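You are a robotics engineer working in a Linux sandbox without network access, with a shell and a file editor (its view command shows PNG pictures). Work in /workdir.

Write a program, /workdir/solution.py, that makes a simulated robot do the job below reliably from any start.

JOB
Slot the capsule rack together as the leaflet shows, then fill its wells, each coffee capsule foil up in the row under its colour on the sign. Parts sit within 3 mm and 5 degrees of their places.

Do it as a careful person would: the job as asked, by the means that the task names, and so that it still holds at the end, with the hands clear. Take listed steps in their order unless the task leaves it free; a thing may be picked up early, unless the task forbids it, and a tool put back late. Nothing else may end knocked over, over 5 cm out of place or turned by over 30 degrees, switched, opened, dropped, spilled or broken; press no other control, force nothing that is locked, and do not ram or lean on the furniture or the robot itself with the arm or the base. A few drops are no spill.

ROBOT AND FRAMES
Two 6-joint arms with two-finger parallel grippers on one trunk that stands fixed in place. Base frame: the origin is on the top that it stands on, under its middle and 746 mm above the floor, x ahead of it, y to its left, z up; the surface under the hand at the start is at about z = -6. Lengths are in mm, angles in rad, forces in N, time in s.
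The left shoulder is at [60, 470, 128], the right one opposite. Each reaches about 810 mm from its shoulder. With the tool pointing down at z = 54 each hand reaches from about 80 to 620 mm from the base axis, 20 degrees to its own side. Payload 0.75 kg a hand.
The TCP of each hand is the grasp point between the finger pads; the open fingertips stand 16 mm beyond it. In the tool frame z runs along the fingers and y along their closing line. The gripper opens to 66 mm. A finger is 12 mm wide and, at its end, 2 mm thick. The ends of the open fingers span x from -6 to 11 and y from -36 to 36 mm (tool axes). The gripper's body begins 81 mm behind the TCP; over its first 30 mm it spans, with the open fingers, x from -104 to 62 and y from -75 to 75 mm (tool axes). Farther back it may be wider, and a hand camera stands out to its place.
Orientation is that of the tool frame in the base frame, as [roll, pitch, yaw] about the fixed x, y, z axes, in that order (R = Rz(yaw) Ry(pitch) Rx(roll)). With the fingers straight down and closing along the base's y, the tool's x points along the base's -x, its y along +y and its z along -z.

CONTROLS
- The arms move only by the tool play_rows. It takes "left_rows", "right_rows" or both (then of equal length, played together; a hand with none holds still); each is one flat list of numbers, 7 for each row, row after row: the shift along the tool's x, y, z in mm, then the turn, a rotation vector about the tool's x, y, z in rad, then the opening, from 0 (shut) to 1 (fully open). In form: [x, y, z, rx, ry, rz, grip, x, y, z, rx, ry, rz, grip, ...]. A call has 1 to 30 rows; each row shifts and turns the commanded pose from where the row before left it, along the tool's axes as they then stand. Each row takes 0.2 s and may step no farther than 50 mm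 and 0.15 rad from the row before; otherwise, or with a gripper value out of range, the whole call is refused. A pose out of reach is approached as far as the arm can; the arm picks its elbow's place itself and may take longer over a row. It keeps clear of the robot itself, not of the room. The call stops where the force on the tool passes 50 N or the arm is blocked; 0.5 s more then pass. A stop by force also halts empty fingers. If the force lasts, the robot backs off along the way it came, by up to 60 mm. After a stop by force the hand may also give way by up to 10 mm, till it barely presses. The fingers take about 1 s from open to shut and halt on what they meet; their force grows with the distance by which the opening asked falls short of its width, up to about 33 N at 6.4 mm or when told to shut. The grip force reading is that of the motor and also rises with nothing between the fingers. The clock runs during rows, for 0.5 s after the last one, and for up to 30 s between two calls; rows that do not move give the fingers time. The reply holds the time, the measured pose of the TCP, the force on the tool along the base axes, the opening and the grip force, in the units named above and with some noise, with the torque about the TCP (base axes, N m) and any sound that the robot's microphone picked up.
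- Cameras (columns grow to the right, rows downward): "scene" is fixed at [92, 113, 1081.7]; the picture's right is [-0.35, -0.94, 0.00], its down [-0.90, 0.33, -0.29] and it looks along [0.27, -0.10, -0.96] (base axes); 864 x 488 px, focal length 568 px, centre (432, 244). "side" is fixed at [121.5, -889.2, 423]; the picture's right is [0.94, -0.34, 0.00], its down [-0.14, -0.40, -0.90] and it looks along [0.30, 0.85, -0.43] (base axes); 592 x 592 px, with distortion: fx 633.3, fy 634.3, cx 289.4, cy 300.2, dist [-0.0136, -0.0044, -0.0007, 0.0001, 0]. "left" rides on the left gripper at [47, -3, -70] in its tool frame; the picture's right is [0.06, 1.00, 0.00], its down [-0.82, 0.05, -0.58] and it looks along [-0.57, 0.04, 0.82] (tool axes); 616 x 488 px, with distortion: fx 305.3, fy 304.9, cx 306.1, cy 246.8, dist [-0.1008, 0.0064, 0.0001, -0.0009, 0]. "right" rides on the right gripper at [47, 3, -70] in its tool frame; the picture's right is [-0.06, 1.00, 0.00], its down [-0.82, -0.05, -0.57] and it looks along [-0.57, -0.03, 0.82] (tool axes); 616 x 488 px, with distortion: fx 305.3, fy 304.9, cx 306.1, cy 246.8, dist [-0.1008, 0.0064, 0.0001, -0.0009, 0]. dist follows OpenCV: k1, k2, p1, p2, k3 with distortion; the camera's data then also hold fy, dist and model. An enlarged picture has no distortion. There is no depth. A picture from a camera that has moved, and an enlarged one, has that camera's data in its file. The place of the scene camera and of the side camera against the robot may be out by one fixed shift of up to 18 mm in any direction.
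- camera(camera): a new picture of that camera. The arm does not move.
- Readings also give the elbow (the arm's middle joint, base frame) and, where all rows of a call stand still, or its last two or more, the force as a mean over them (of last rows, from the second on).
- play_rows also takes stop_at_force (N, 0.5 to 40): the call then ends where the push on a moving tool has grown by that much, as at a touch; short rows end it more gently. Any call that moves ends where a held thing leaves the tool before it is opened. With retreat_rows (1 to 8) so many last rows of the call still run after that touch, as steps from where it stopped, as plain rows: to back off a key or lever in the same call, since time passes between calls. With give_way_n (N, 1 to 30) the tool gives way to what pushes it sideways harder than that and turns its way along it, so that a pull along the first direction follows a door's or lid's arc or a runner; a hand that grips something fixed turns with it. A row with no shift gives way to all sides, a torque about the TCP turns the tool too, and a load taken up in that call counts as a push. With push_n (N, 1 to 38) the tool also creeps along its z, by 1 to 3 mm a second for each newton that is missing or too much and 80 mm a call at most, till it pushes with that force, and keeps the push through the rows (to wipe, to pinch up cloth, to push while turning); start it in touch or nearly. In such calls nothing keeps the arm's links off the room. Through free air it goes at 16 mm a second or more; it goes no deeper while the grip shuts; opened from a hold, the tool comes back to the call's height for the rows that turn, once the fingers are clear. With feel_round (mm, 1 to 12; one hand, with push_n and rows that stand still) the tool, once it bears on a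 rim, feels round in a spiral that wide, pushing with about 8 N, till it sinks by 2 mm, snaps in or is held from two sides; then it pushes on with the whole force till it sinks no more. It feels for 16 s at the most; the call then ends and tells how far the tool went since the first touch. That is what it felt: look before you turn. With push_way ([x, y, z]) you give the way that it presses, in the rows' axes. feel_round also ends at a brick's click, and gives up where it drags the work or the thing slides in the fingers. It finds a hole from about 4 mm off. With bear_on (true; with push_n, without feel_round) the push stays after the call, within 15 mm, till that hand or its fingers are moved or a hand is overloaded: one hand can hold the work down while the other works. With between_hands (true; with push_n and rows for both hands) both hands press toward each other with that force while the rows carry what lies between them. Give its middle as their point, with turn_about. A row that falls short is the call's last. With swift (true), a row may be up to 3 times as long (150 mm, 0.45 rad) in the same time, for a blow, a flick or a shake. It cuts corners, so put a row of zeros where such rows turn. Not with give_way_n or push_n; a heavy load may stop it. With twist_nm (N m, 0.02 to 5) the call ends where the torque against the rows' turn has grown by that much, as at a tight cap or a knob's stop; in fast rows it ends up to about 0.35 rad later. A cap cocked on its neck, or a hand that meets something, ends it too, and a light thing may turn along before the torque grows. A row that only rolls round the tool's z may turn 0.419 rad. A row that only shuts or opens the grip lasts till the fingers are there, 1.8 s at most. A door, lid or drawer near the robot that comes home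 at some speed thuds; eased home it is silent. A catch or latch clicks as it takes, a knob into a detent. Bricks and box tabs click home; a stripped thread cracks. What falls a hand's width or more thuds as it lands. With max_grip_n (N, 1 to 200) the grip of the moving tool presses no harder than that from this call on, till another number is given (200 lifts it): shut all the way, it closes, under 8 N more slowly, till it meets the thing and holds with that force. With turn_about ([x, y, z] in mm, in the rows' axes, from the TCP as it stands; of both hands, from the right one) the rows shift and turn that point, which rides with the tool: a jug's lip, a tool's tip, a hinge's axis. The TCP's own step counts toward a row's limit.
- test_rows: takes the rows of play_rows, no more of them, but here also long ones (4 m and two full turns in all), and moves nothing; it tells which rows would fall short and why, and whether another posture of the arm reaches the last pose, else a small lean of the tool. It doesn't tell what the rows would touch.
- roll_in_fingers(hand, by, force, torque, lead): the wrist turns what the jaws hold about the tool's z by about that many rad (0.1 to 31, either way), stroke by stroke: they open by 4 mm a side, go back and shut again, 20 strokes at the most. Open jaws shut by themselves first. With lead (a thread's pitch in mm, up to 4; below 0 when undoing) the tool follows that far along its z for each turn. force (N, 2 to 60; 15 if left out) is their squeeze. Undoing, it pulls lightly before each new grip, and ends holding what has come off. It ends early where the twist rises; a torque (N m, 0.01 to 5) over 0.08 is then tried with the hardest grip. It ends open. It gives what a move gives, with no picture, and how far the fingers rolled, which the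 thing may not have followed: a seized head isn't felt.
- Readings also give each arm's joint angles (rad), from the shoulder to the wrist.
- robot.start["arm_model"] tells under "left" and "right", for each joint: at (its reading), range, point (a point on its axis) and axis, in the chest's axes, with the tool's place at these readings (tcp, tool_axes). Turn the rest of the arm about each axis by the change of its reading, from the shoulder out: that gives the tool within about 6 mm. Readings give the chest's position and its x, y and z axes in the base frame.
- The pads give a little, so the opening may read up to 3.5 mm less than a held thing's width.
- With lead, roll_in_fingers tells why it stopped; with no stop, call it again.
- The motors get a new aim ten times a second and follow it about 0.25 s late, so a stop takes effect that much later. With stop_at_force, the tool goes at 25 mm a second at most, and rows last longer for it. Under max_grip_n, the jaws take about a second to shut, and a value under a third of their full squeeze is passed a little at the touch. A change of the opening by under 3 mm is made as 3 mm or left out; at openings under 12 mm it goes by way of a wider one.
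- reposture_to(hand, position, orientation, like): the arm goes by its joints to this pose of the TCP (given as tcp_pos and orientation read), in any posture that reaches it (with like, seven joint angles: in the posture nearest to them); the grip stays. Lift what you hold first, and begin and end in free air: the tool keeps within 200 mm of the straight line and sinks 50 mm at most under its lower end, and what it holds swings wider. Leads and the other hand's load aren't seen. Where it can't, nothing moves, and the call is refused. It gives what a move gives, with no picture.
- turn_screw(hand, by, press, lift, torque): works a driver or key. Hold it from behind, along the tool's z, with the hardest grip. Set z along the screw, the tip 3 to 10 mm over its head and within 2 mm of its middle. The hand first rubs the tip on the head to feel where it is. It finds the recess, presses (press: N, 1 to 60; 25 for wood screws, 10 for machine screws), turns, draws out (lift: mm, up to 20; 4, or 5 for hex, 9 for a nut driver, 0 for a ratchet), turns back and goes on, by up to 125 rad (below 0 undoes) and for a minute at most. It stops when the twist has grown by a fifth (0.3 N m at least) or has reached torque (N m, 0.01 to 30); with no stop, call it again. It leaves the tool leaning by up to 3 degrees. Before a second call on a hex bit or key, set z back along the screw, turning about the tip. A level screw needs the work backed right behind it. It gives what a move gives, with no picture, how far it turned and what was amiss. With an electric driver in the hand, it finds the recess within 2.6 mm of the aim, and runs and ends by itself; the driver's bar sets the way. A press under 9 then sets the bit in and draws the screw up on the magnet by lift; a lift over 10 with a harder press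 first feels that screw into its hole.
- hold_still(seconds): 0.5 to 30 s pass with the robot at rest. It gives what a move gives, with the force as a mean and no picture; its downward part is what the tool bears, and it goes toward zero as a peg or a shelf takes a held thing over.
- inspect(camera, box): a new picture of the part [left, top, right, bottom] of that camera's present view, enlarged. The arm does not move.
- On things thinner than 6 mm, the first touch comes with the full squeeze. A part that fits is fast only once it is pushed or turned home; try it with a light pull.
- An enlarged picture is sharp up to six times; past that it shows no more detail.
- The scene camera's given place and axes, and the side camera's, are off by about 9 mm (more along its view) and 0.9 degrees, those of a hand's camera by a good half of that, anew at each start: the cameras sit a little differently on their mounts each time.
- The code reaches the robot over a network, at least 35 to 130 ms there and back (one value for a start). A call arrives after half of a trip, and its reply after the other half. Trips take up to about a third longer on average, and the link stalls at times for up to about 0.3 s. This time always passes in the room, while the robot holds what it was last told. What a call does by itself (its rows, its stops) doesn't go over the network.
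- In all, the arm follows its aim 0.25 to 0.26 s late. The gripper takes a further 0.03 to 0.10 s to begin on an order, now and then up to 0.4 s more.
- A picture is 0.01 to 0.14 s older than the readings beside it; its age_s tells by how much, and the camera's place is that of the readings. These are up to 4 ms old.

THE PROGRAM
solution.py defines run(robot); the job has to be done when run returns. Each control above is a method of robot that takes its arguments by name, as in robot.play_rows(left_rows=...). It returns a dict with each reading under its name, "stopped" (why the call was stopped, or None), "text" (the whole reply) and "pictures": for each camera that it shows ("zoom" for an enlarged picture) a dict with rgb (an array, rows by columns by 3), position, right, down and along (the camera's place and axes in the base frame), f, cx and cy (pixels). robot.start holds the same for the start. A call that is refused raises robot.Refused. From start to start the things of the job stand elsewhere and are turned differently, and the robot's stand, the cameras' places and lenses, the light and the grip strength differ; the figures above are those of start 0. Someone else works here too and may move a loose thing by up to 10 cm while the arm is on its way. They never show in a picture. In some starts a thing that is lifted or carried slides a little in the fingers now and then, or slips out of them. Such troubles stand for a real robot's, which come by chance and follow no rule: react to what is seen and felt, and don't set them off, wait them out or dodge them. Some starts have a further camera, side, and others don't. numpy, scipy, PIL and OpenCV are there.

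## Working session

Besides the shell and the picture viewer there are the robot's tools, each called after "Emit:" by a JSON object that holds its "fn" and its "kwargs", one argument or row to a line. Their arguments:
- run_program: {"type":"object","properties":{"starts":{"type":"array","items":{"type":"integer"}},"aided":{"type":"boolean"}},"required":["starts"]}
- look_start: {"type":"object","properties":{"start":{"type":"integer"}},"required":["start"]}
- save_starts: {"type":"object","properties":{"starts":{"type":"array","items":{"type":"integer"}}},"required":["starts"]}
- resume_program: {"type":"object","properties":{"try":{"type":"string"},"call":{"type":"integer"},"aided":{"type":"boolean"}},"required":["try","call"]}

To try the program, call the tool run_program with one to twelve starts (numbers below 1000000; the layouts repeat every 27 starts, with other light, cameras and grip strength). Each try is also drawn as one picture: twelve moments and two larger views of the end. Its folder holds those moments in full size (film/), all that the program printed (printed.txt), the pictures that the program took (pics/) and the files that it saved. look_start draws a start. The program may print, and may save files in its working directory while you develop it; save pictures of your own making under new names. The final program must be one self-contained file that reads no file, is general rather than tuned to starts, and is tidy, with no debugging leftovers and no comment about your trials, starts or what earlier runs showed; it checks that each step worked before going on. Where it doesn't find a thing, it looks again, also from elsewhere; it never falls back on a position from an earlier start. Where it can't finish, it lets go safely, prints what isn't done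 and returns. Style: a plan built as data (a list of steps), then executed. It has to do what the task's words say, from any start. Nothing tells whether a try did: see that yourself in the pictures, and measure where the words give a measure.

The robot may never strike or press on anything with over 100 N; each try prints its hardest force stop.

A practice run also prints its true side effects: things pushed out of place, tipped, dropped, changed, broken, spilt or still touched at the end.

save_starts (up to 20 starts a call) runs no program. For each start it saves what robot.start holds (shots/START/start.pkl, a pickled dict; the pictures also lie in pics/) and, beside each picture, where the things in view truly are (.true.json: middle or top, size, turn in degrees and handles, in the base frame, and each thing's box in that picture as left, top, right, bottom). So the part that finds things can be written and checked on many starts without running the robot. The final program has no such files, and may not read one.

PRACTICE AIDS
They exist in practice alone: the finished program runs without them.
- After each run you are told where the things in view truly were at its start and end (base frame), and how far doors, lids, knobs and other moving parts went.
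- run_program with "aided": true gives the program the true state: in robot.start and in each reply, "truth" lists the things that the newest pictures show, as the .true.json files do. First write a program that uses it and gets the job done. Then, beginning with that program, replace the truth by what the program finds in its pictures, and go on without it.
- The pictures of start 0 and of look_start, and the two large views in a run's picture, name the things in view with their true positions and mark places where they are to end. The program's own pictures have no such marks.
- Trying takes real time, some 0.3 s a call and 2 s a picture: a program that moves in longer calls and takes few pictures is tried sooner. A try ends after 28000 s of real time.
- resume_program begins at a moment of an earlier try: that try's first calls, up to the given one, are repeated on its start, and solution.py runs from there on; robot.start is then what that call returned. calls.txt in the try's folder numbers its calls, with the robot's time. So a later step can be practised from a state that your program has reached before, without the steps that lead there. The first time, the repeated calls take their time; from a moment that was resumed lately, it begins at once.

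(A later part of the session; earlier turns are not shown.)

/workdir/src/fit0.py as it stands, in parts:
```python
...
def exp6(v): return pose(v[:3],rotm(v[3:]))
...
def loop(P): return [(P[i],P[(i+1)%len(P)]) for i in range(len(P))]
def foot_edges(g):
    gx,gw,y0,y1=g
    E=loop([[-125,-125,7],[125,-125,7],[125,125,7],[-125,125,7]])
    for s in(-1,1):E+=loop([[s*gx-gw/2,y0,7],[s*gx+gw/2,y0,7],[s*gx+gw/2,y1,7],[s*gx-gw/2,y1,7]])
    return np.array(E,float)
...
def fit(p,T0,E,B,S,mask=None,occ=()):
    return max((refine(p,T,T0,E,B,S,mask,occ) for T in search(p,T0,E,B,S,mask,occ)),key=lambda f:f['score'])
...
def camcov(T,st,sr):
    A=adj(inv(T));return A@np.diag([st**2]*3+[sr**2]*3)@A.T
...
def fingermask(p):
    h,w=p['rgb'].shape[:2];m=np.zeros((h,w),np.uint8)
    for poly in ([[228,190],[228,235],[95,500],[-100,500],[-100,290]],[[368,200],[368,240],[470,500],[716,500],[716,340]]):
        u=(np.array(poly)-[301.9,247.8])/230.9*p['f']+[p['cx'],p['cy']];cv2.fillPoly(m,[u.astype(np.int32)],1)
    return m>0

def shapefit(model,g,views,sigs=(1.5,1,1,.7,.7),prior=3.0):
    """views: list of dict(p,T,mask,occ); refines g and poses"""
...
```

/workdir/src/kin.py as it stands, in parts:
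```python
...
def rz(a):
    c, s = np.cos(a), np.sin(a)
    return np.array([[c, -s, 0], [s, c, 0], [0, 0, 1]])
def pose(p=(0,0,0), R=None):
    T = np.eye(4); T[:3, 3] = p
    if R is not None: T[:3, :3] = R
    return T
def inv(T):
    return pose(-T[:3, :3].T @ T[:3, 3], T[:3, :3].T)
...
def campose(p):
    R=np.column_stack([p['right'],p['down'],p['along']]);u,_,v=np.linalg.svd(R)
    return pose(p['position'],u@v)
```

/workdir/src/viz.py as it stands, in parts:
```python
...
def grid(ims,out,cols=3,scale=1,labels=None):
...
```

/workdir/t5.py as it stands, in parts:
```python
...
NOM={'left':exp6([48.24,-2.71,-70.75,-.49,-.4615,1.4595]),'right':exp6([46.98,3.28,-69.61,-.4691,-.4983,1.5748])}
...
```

View /workdir/v/a.png

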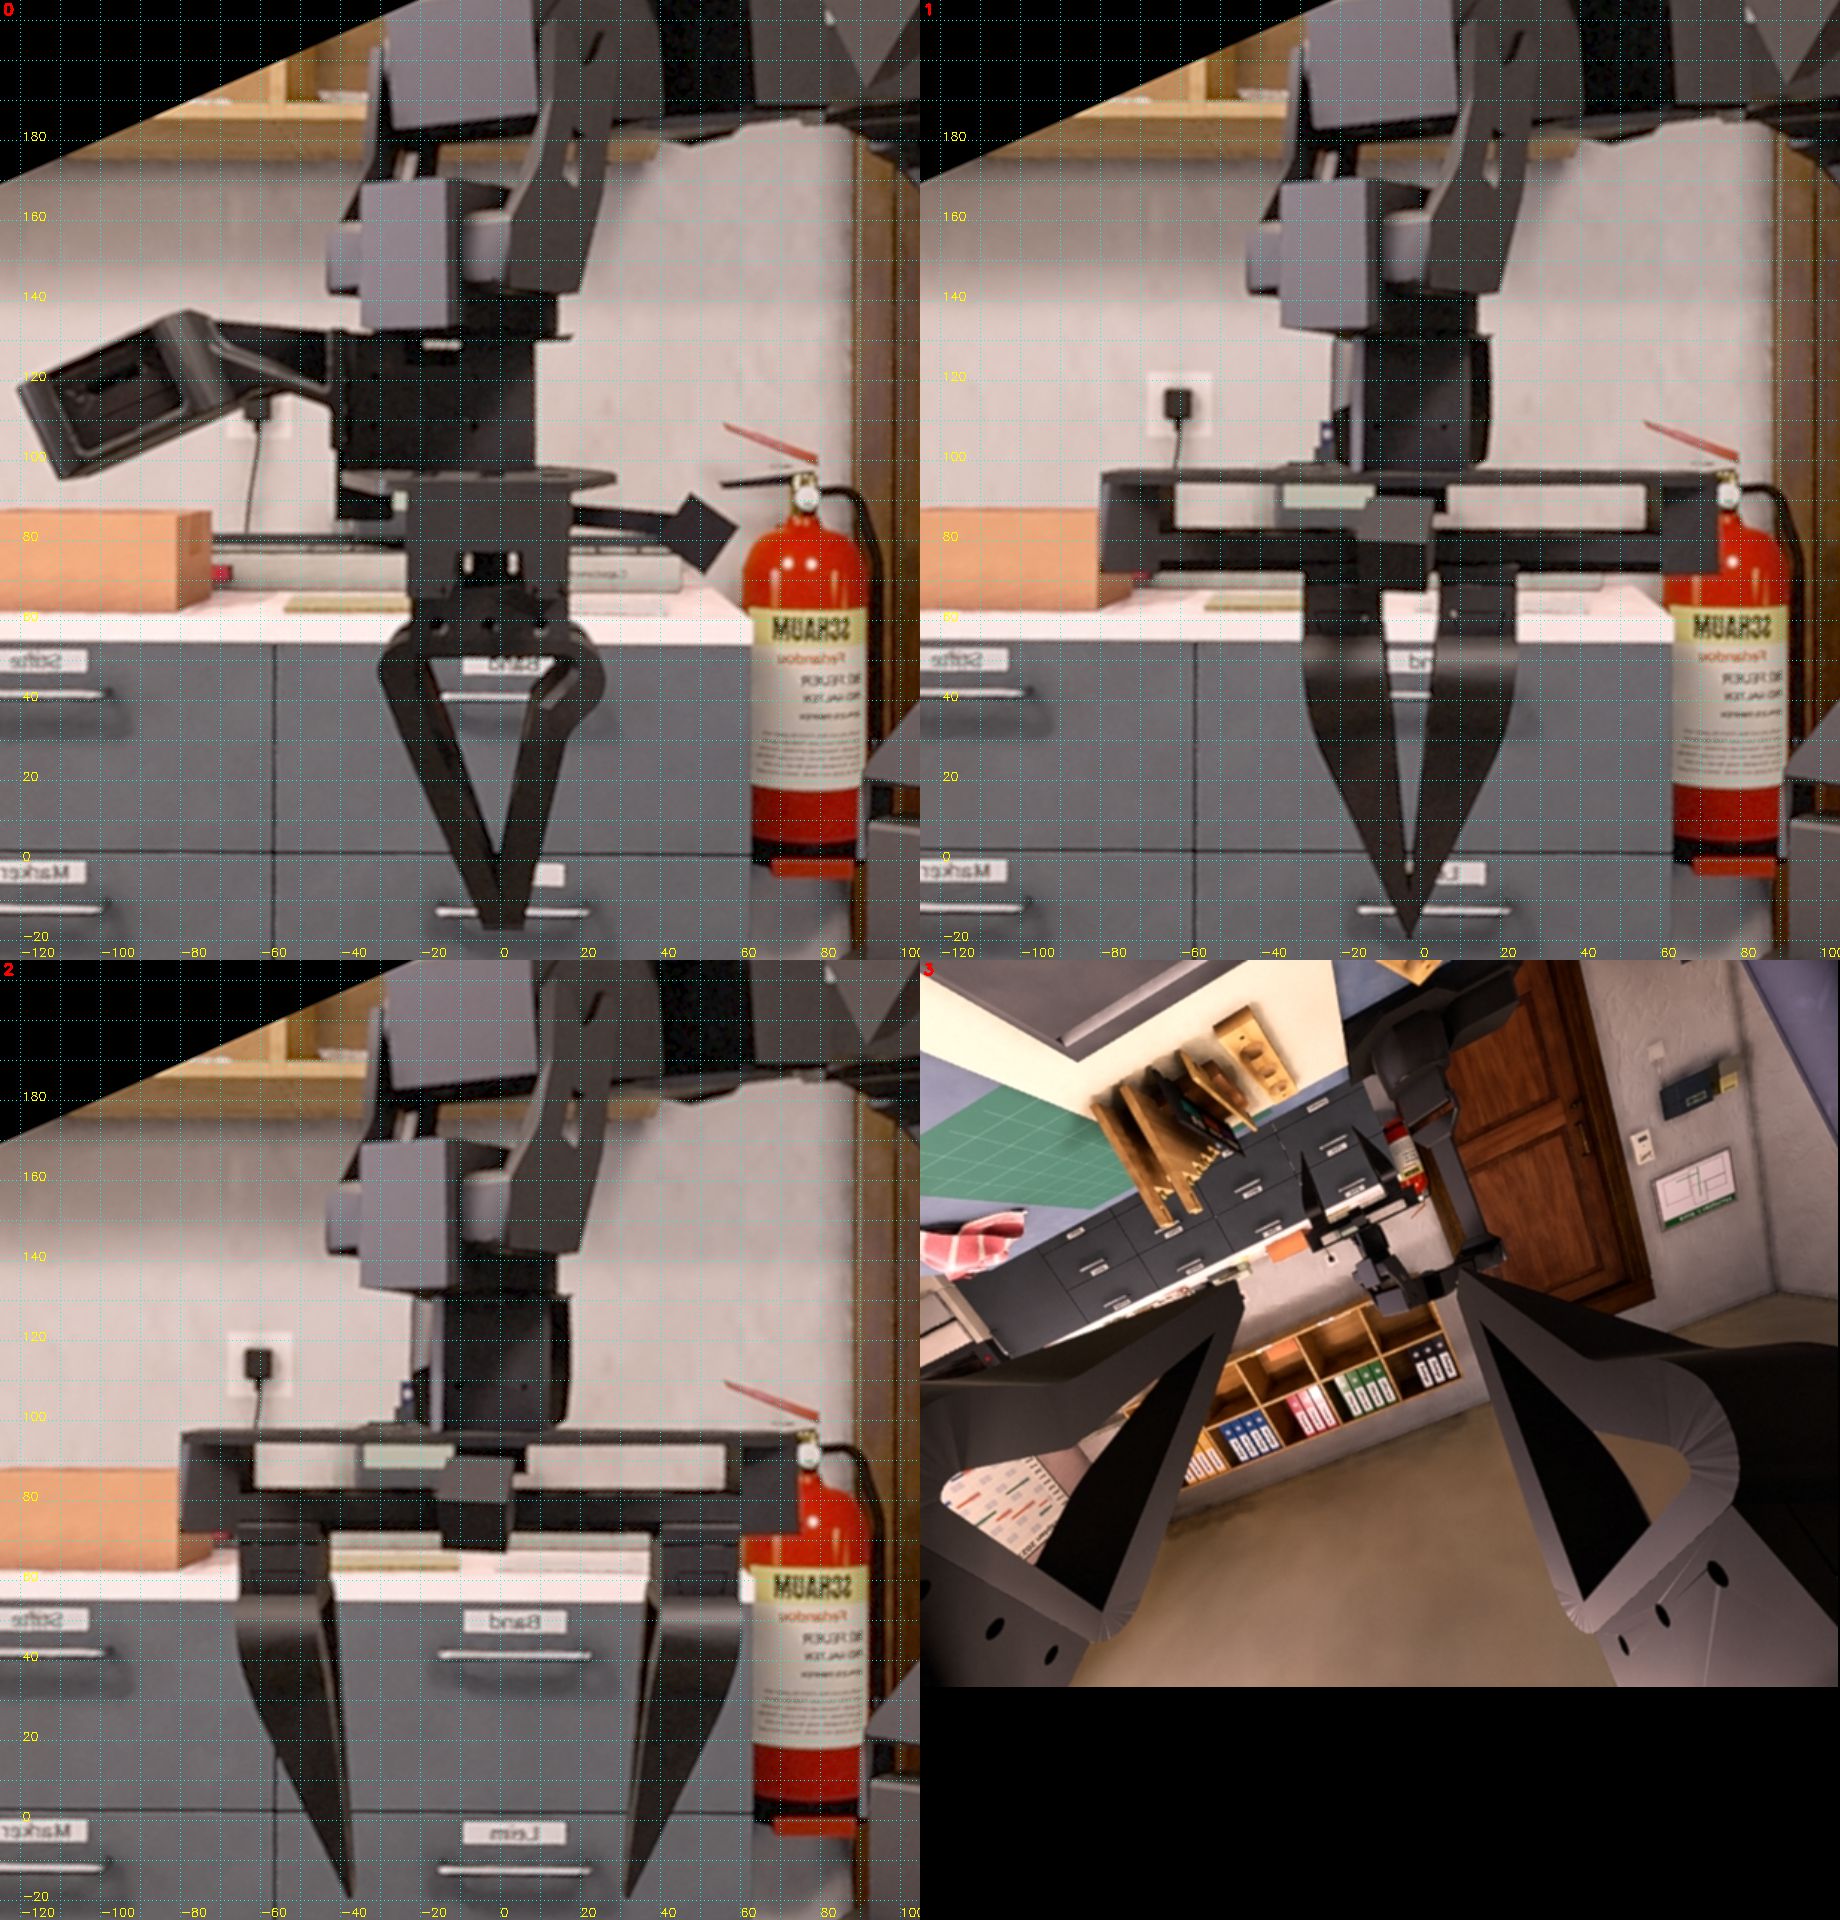

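View /workdir/v/b.png

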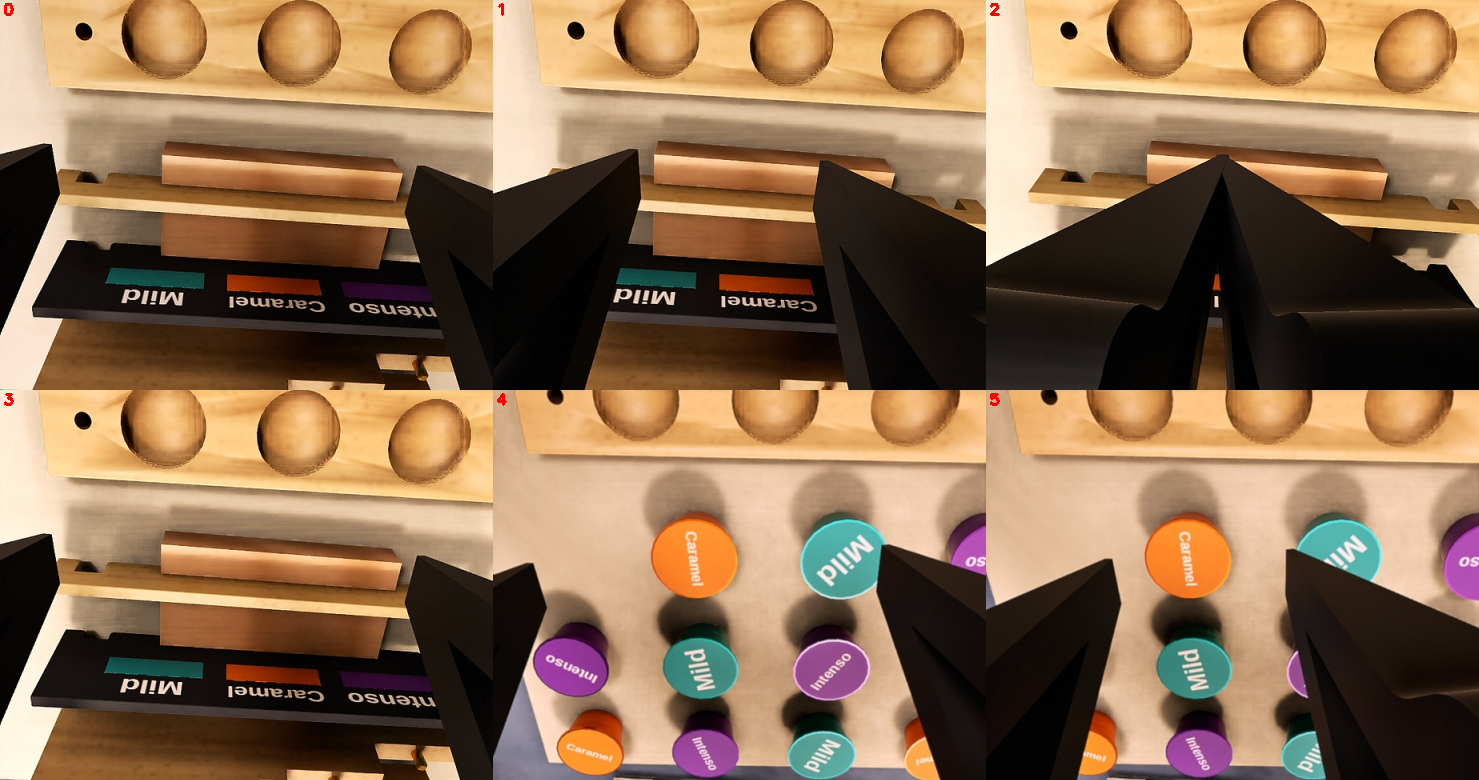

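```bash
cd /workdir
cat > t8.py <<'E'
from t5 import *
import fit0
def foot3(g):
    gx,gw,y1,gd,b,bz=g;gx=95
    o=125-b
    E=loop(np.array([[-o,-o,7-b],[o,-o,7-b],[o,o,7-b],[-o,o,7-b]]))+list(foot_edges([gx,gw,-y1,y1])[4:])+loop(np.array([[-o,-o,-7+bz],[o,-o,-7+bz],[o,o,-7+bz],[-o,o,-7+bz]]))+list(foot_edges([gx,gw,-y1,y1])[4:]-[0,0,gd])
    B=[[[-o,-o,-7+bz],[o,o,7-gd]],[[-o,-o,0-5],[o,-y1,7-b]],[[-o,y1,-5],[o,o,7-b]],[[-o,-o,-5],[-gx-gw/2,o,7-b]],[[gx+gw/2,-o,-5],[o,o,7-b]],[[-gx+gw/2,-o,-5],[gx-gw/2,o,7-b]]]
    return np.array(E,float),np.array(B,float)
g=[95,13,114.5,9,.4,.4]
for s in (3,6,29):
    D,L,S=pickle.load(open(f'runs/007_start{s}/data.pkl','rb'));t=S['truth'][0];F=pose(t['centre'],rz(np.radians(t['yaw'])))
    for c in ('left','right','scene'):
        V=[]
        for d in D:
            if d['tag'] in('foot','footz') and d['cam']==c:
                p=d['p'];T0=inv(campose(p))@F;m=fingermask(p) if c!='scene' else None
                V.append(dict(p=p,mask=m,T=fit(p,T0,*foot3(g),camcov(T0,6,.04 if c!='scene' else .012),m)['T']));del p['ch']
        o=''
        for gam in (1,1.6,2.2):
            for v in V: v['p']['img']=cv2.GaussianBlur((255*(v['p']['rgb']/255)**gam).astype(np.float32),(0,0),.7)
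            o+=str(shapefit(foot3,g,V,(1.5,1,1,.7,.7))[0][1:])
        print(s,c,o)
D,L,S=pickle.load(open('runs/006_start3/data.pkl','rb'))
grid([D[0]['p']['rgb'][260:390,410:570],D[3]['p']['rgb'][90:220,350:510],D[5]['p']['rgb'][0:130,620:780],D[30+1]['p']['rgb'][0:130,380:540],D[17]['p']['rgb'][260:390,210:370],D[49]['p']['rgb'][270:400,432:592]],'v/a.png',3,3.5)
E
python3 t8.py
```

```text
3 left [ 12.95 114.43  10.38   0.44  -0.61][ 13.   114.42  10.51   0.46  -0.82][ 13.06 114.38  10.42   0.47  -0.99]
3 right [ 12.89 114.04   9.47   0.56   0.17][ 12.84 114.13   9.78   0.5   -0.41][ 12.81 114.18   9.91   0.46  -0.89]
3 scene [ 13.17 114.49   7.34   0.53  -3.51][ 13.23 114.61   6.33   0.45  -3.76][ 13.27 114.72   5.58   0.33  -3.93]
6 left [ 12.95 114.05   9.69   0.68  -0.48][ 12.97 114.18   9.93   0.63  -1.1 ][ 12.94 114.26   8.78   0.58  -1.7 ]
6 right [ 12.8  114.15   9.6    0.61   0.3 ][ 12.81 114.24   9.88   0.55  -0.16][ 12.8  114.29  10.07   0.51  -0.55]
6 scene [ 12.98 114.81  10.17   0.19  -0.46][ 13.05 114.79  11.27   0.22  -0.8 ][ 13.22 114.61  14.38   0.3   -0.56]
29 left [ 13.01 114.27   9.42   0.54  -0.1 ][ 13.02 114.35   9.45   0.5   -0.72][ 12.98 114.45   8.5    0.44  -1.28]
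29 right [ 12.83 114.22   9.72   0.47   0.32][ 12.84 114.27   9.88   0.44   0.06][ 12.84 114.32   9.98   0.42  -0.15]
29 scene [ 12.94 113.8    1.53   0.33   0.84][ 13.09 113.79   2.6    0.42   0.87][ 13.23 113.74   2.9    0.48   0.81]
```

View /workdir/v/a.png

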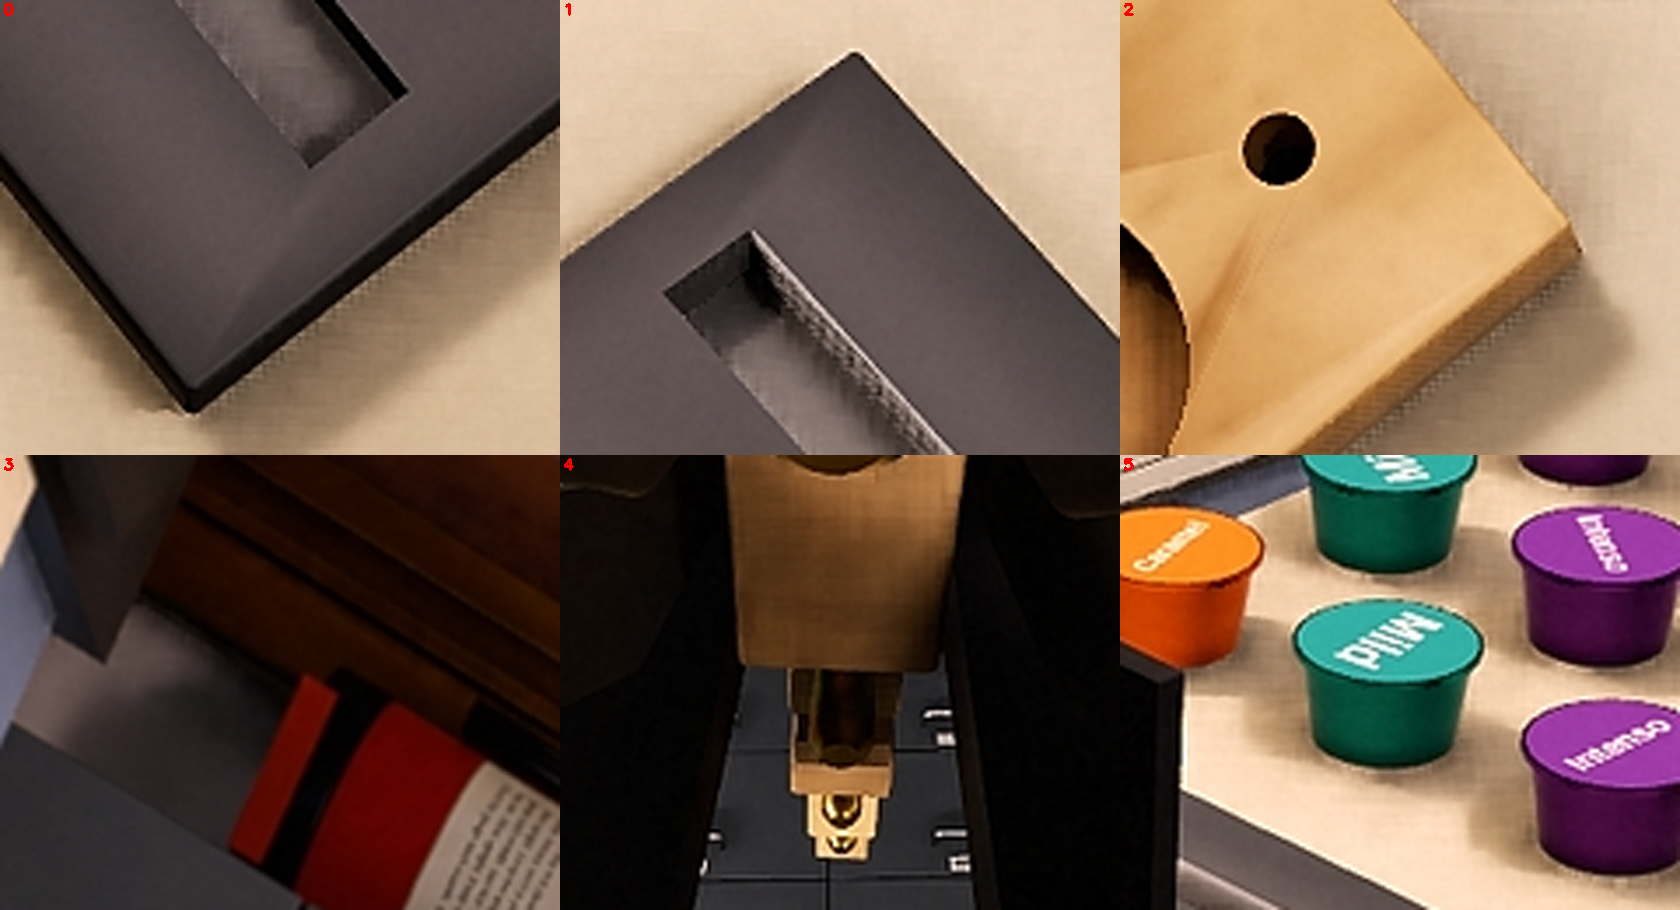

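```bash
cd /workdir && ls && cat src/kin.py && cat src/dev.py
```

```text
mont.py
pics
runs
shots
solution.py
src
start0
t1.py
t2.py
t3.py
t4.py
t5.py
t6.py
t7.py
t8.py
tr.py
v
import numpy as np
from scipy.spatial.transform import Rotation as Rot

def rx(a):
    c, s = np.cos(a), np.sin(a)
    return np.array([[1, 0, 0], [0, c, -s], [0, s, c]])
def ry(a):
    c, s = np.cos(a), np.sin(a)
    return np.array([[c, 0, s], [0, 1, 0], [-s, 0, c]])
def rz(a):
    c, s = np.cos(a), np.sin(a)
    return np.array([[c, -s, 0], [s, c, 0], [0, 0, 1]])
def pose(p=(0,0,0), R=None):
    T = np.eye(4); T[:3, 3] = p
    if R is not None: T[:3, :3] = R
    return T
def inv(T):
    return pose(-T[:3, :3].T @ T[:3, 3], T[:3, :3].T)
def rotvec(R): return Rot.from_matrix(R).as_rotvec()
def rotm(v): return Rot.from_rotvec(v).as_matrix()
def xf(T,P): return np.asarray(P)@T[:3,:3].T+T[:3,3]
def wrap(a): return (a+np.pi)%(2*np.pi)-np.pi
SH={'left':np.array([60,470,128.]),'right':np.array([60,-470,128.])}
SG={'left':np.array([-1,1,1,-1,1,-1.]),'right':np.ones(6)}
LO=np.array([-3.054,-1.815,0.035,-3.054,-1.8326,-3.054]);HI=np.array([3.054,1.2217,3.1067,3.054,2.199,3.054])
LT=199.8
def joints(r,h):
    return np.delete(np.array(r[h+'_joint angles']),2)*SG[h]
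def read(r,h):
    return pose(r[h+'_tcp_pos'],Rot.from_euler('xyz',r[h+'_orientation']).as_matrix())
def chain(h,q):
    R0=rz(q[0]);R1=R0@ry(q[1]);R2=R1@ry(q[2]);R3=R2@rz(q[3]);R4=R3@ry(q[4]);R5=R4@rz(q[5])
    s=SH[h];e=s+R1@[60,0,300];w=e+R2[:,2]*300;t=w+R4[:,2]*LT
    return pose(t,R5),np.array([s,s,e,w,w,w]),np.array([R0[:,2],R0[:,1],R0[:,1],R2[:,2],R3[:,1],R4[:,2]])
def fk(h,q): return chain(h,q)[0]
def jac(h,q):
    T,P,A=chain(h,q)
    return np.vstack([np.cross(A,T[:3,3]-P).T,A.T])
L1=np.hypot(60,300);B1=np.arctan2(60,300)
def ik(h,T):
    w=T[:3,3]-LT*T[:3,2]-SH[h]
    r=np.hypot(w[0],w[1]);d=np.hypot(r,w[2])
    c=(d*d-L1*L1-300**2)/(600*L1)
    if abs(c)>1: return None
    b=np.arccos(c)
    q0=np.arctan2(w[1],w[0]);q1=np.arctan2(r,w[2])-np.arctan2(300*np.sin(b),L1+300*c)-B1;q2=b+B1
    M=(rz(q0)@ry(q1+q2)).T@T[:3,:3]
    q=np.array([q0,q1,q2,np.arctan2(M[1,2],M[0,2]),np.arccos(np.clip(M[2,2],-1,1)),np.arctan2(M[2,1],-M[2,0])])
    return q if np.all(q>=LO) and np.all(q<=HI) else None
def campose(p):
    R=np.column_stack([p['right'],p['down'],p['along']]);u,_,v=np.linalg.svd(R)
    return pose(p['position'],u@v)
from kin import *
import pickle,time
MOUNT={'left':pose([47,-3,-70],rotm([-0.495,-0.465,1.458])),'right':pose([47,3,-70],rotm([-0.468,-0.498,1.574]))}
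DOWN=ry(np.pi)
class Arm:
    def __init__(s,robot,h):
        s.robot=robot;s.h=h;s.r=robot.start;s.cmd=read(s.r,h);s.g=1.0;s.log=[]
    def rep(s,T):
        s.r=s.robot.reposture_to(hand=s.h,position=T[:3,3].tolist(),orientation=Rot.from_matrix(T[:3,:3]).as_euler('xyz').tolist());s.cmd=T.copy();s.rec('rep')
    def rec(s,tag):
        s.log.append((tag,s.cmd.copy(),{k:v for k,v in s.r.items() if k!='pictures'}))
    def play(s,Ts,**k):
        for i in range(0,len(Ts),30):
            rows=[];c=s.cmd
            for T in Ts[i:i+30]:
                D=inv(c)@T;rows+=[*D[:3,3],*rotvec(D[:3,:3]),s.g];c=T
            s.r=s.robot.play_rows(**{s.h+'_rows':[float(x) for x in rows]},**k);s.cmd=c.copy();s.rec('play')
            if s.r['stopped']: print('STOP',s.r['stopped']);return False
        return True
    def line(s,T,step=35,rs=0.12,hold=0,**k):
        A=s.cmd;v=rotvec(A[:3,:3].T@T[:3,:3]);d=T[:3,3]-A[:3,3]
        n=max(1,int(np.ceil(max(np.linalg.norm(d)/step,np.linalg.norm(v)/rs))))
        return s.play([pose(A[:3,3]+d*t,A[:3,:3]@rotm(v*t)) for t in np.arange(1,n+1)/n]+[T]*hold,**k)
    def movej(s,q,hold=1):
        q0=ik(s.h,s.cmd)
        for n in range(1,100):
            Ts=[s.cmd]+[fk(s.h,q0+(q-q0)*t) for t in np.arange(1,n+1)/n]
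            if all(np.linalg.norm((inv(a)@b)[:3,3])<45 and np.linalg.norm(rotvec((inv(a)@b)[:3,:3]))<0.14 for a,b in zip(Ts,Ts[1:])):break
        return s.play(Ts[1:]+Ts[-1:]*hold)
    @property
    def T(s): return read(s.r,s.h)
def viewpose(h,c,t,roll,up=0.33):
    z=np.array(t,float)-c;z/=np.linalg.norm(z)
    x=np.cross([1,0,0.01],z);x/=np.linalg.norm(x)
    R=np.column_stack([x,np.cross(z,x),z])@rz(roll)@rx(-up)
    return pose(c,R)@inv(MOUNT[h])
HULL=np.array([[x,y,z] for x in(-104,75) for y in(-75,75) for z in(-70,-130)]+[[0,40,16],[0,-40,16]])
def findview(h,c,t,zmin,qn=None):
    best=None
    for roll in np.arange(0,6.28,0.2):
        T=viewpose(h,np.array(c,float),t,roll);q=ik(h,T)
        if q is None or q[2]<0.45 or q[4]<0.3 or np.any(q<LO+0.08) or np.any(q>HI-0.08) or xf(T,HULL)[:,2].min()<zmin: continue
        cost=abs(q[3])+0.2*abs(q[5]-(0 if qn is None else qn))
        if best is None or cost<best[0]:best=(cost,q)
    return None if best is None else best[1]
```

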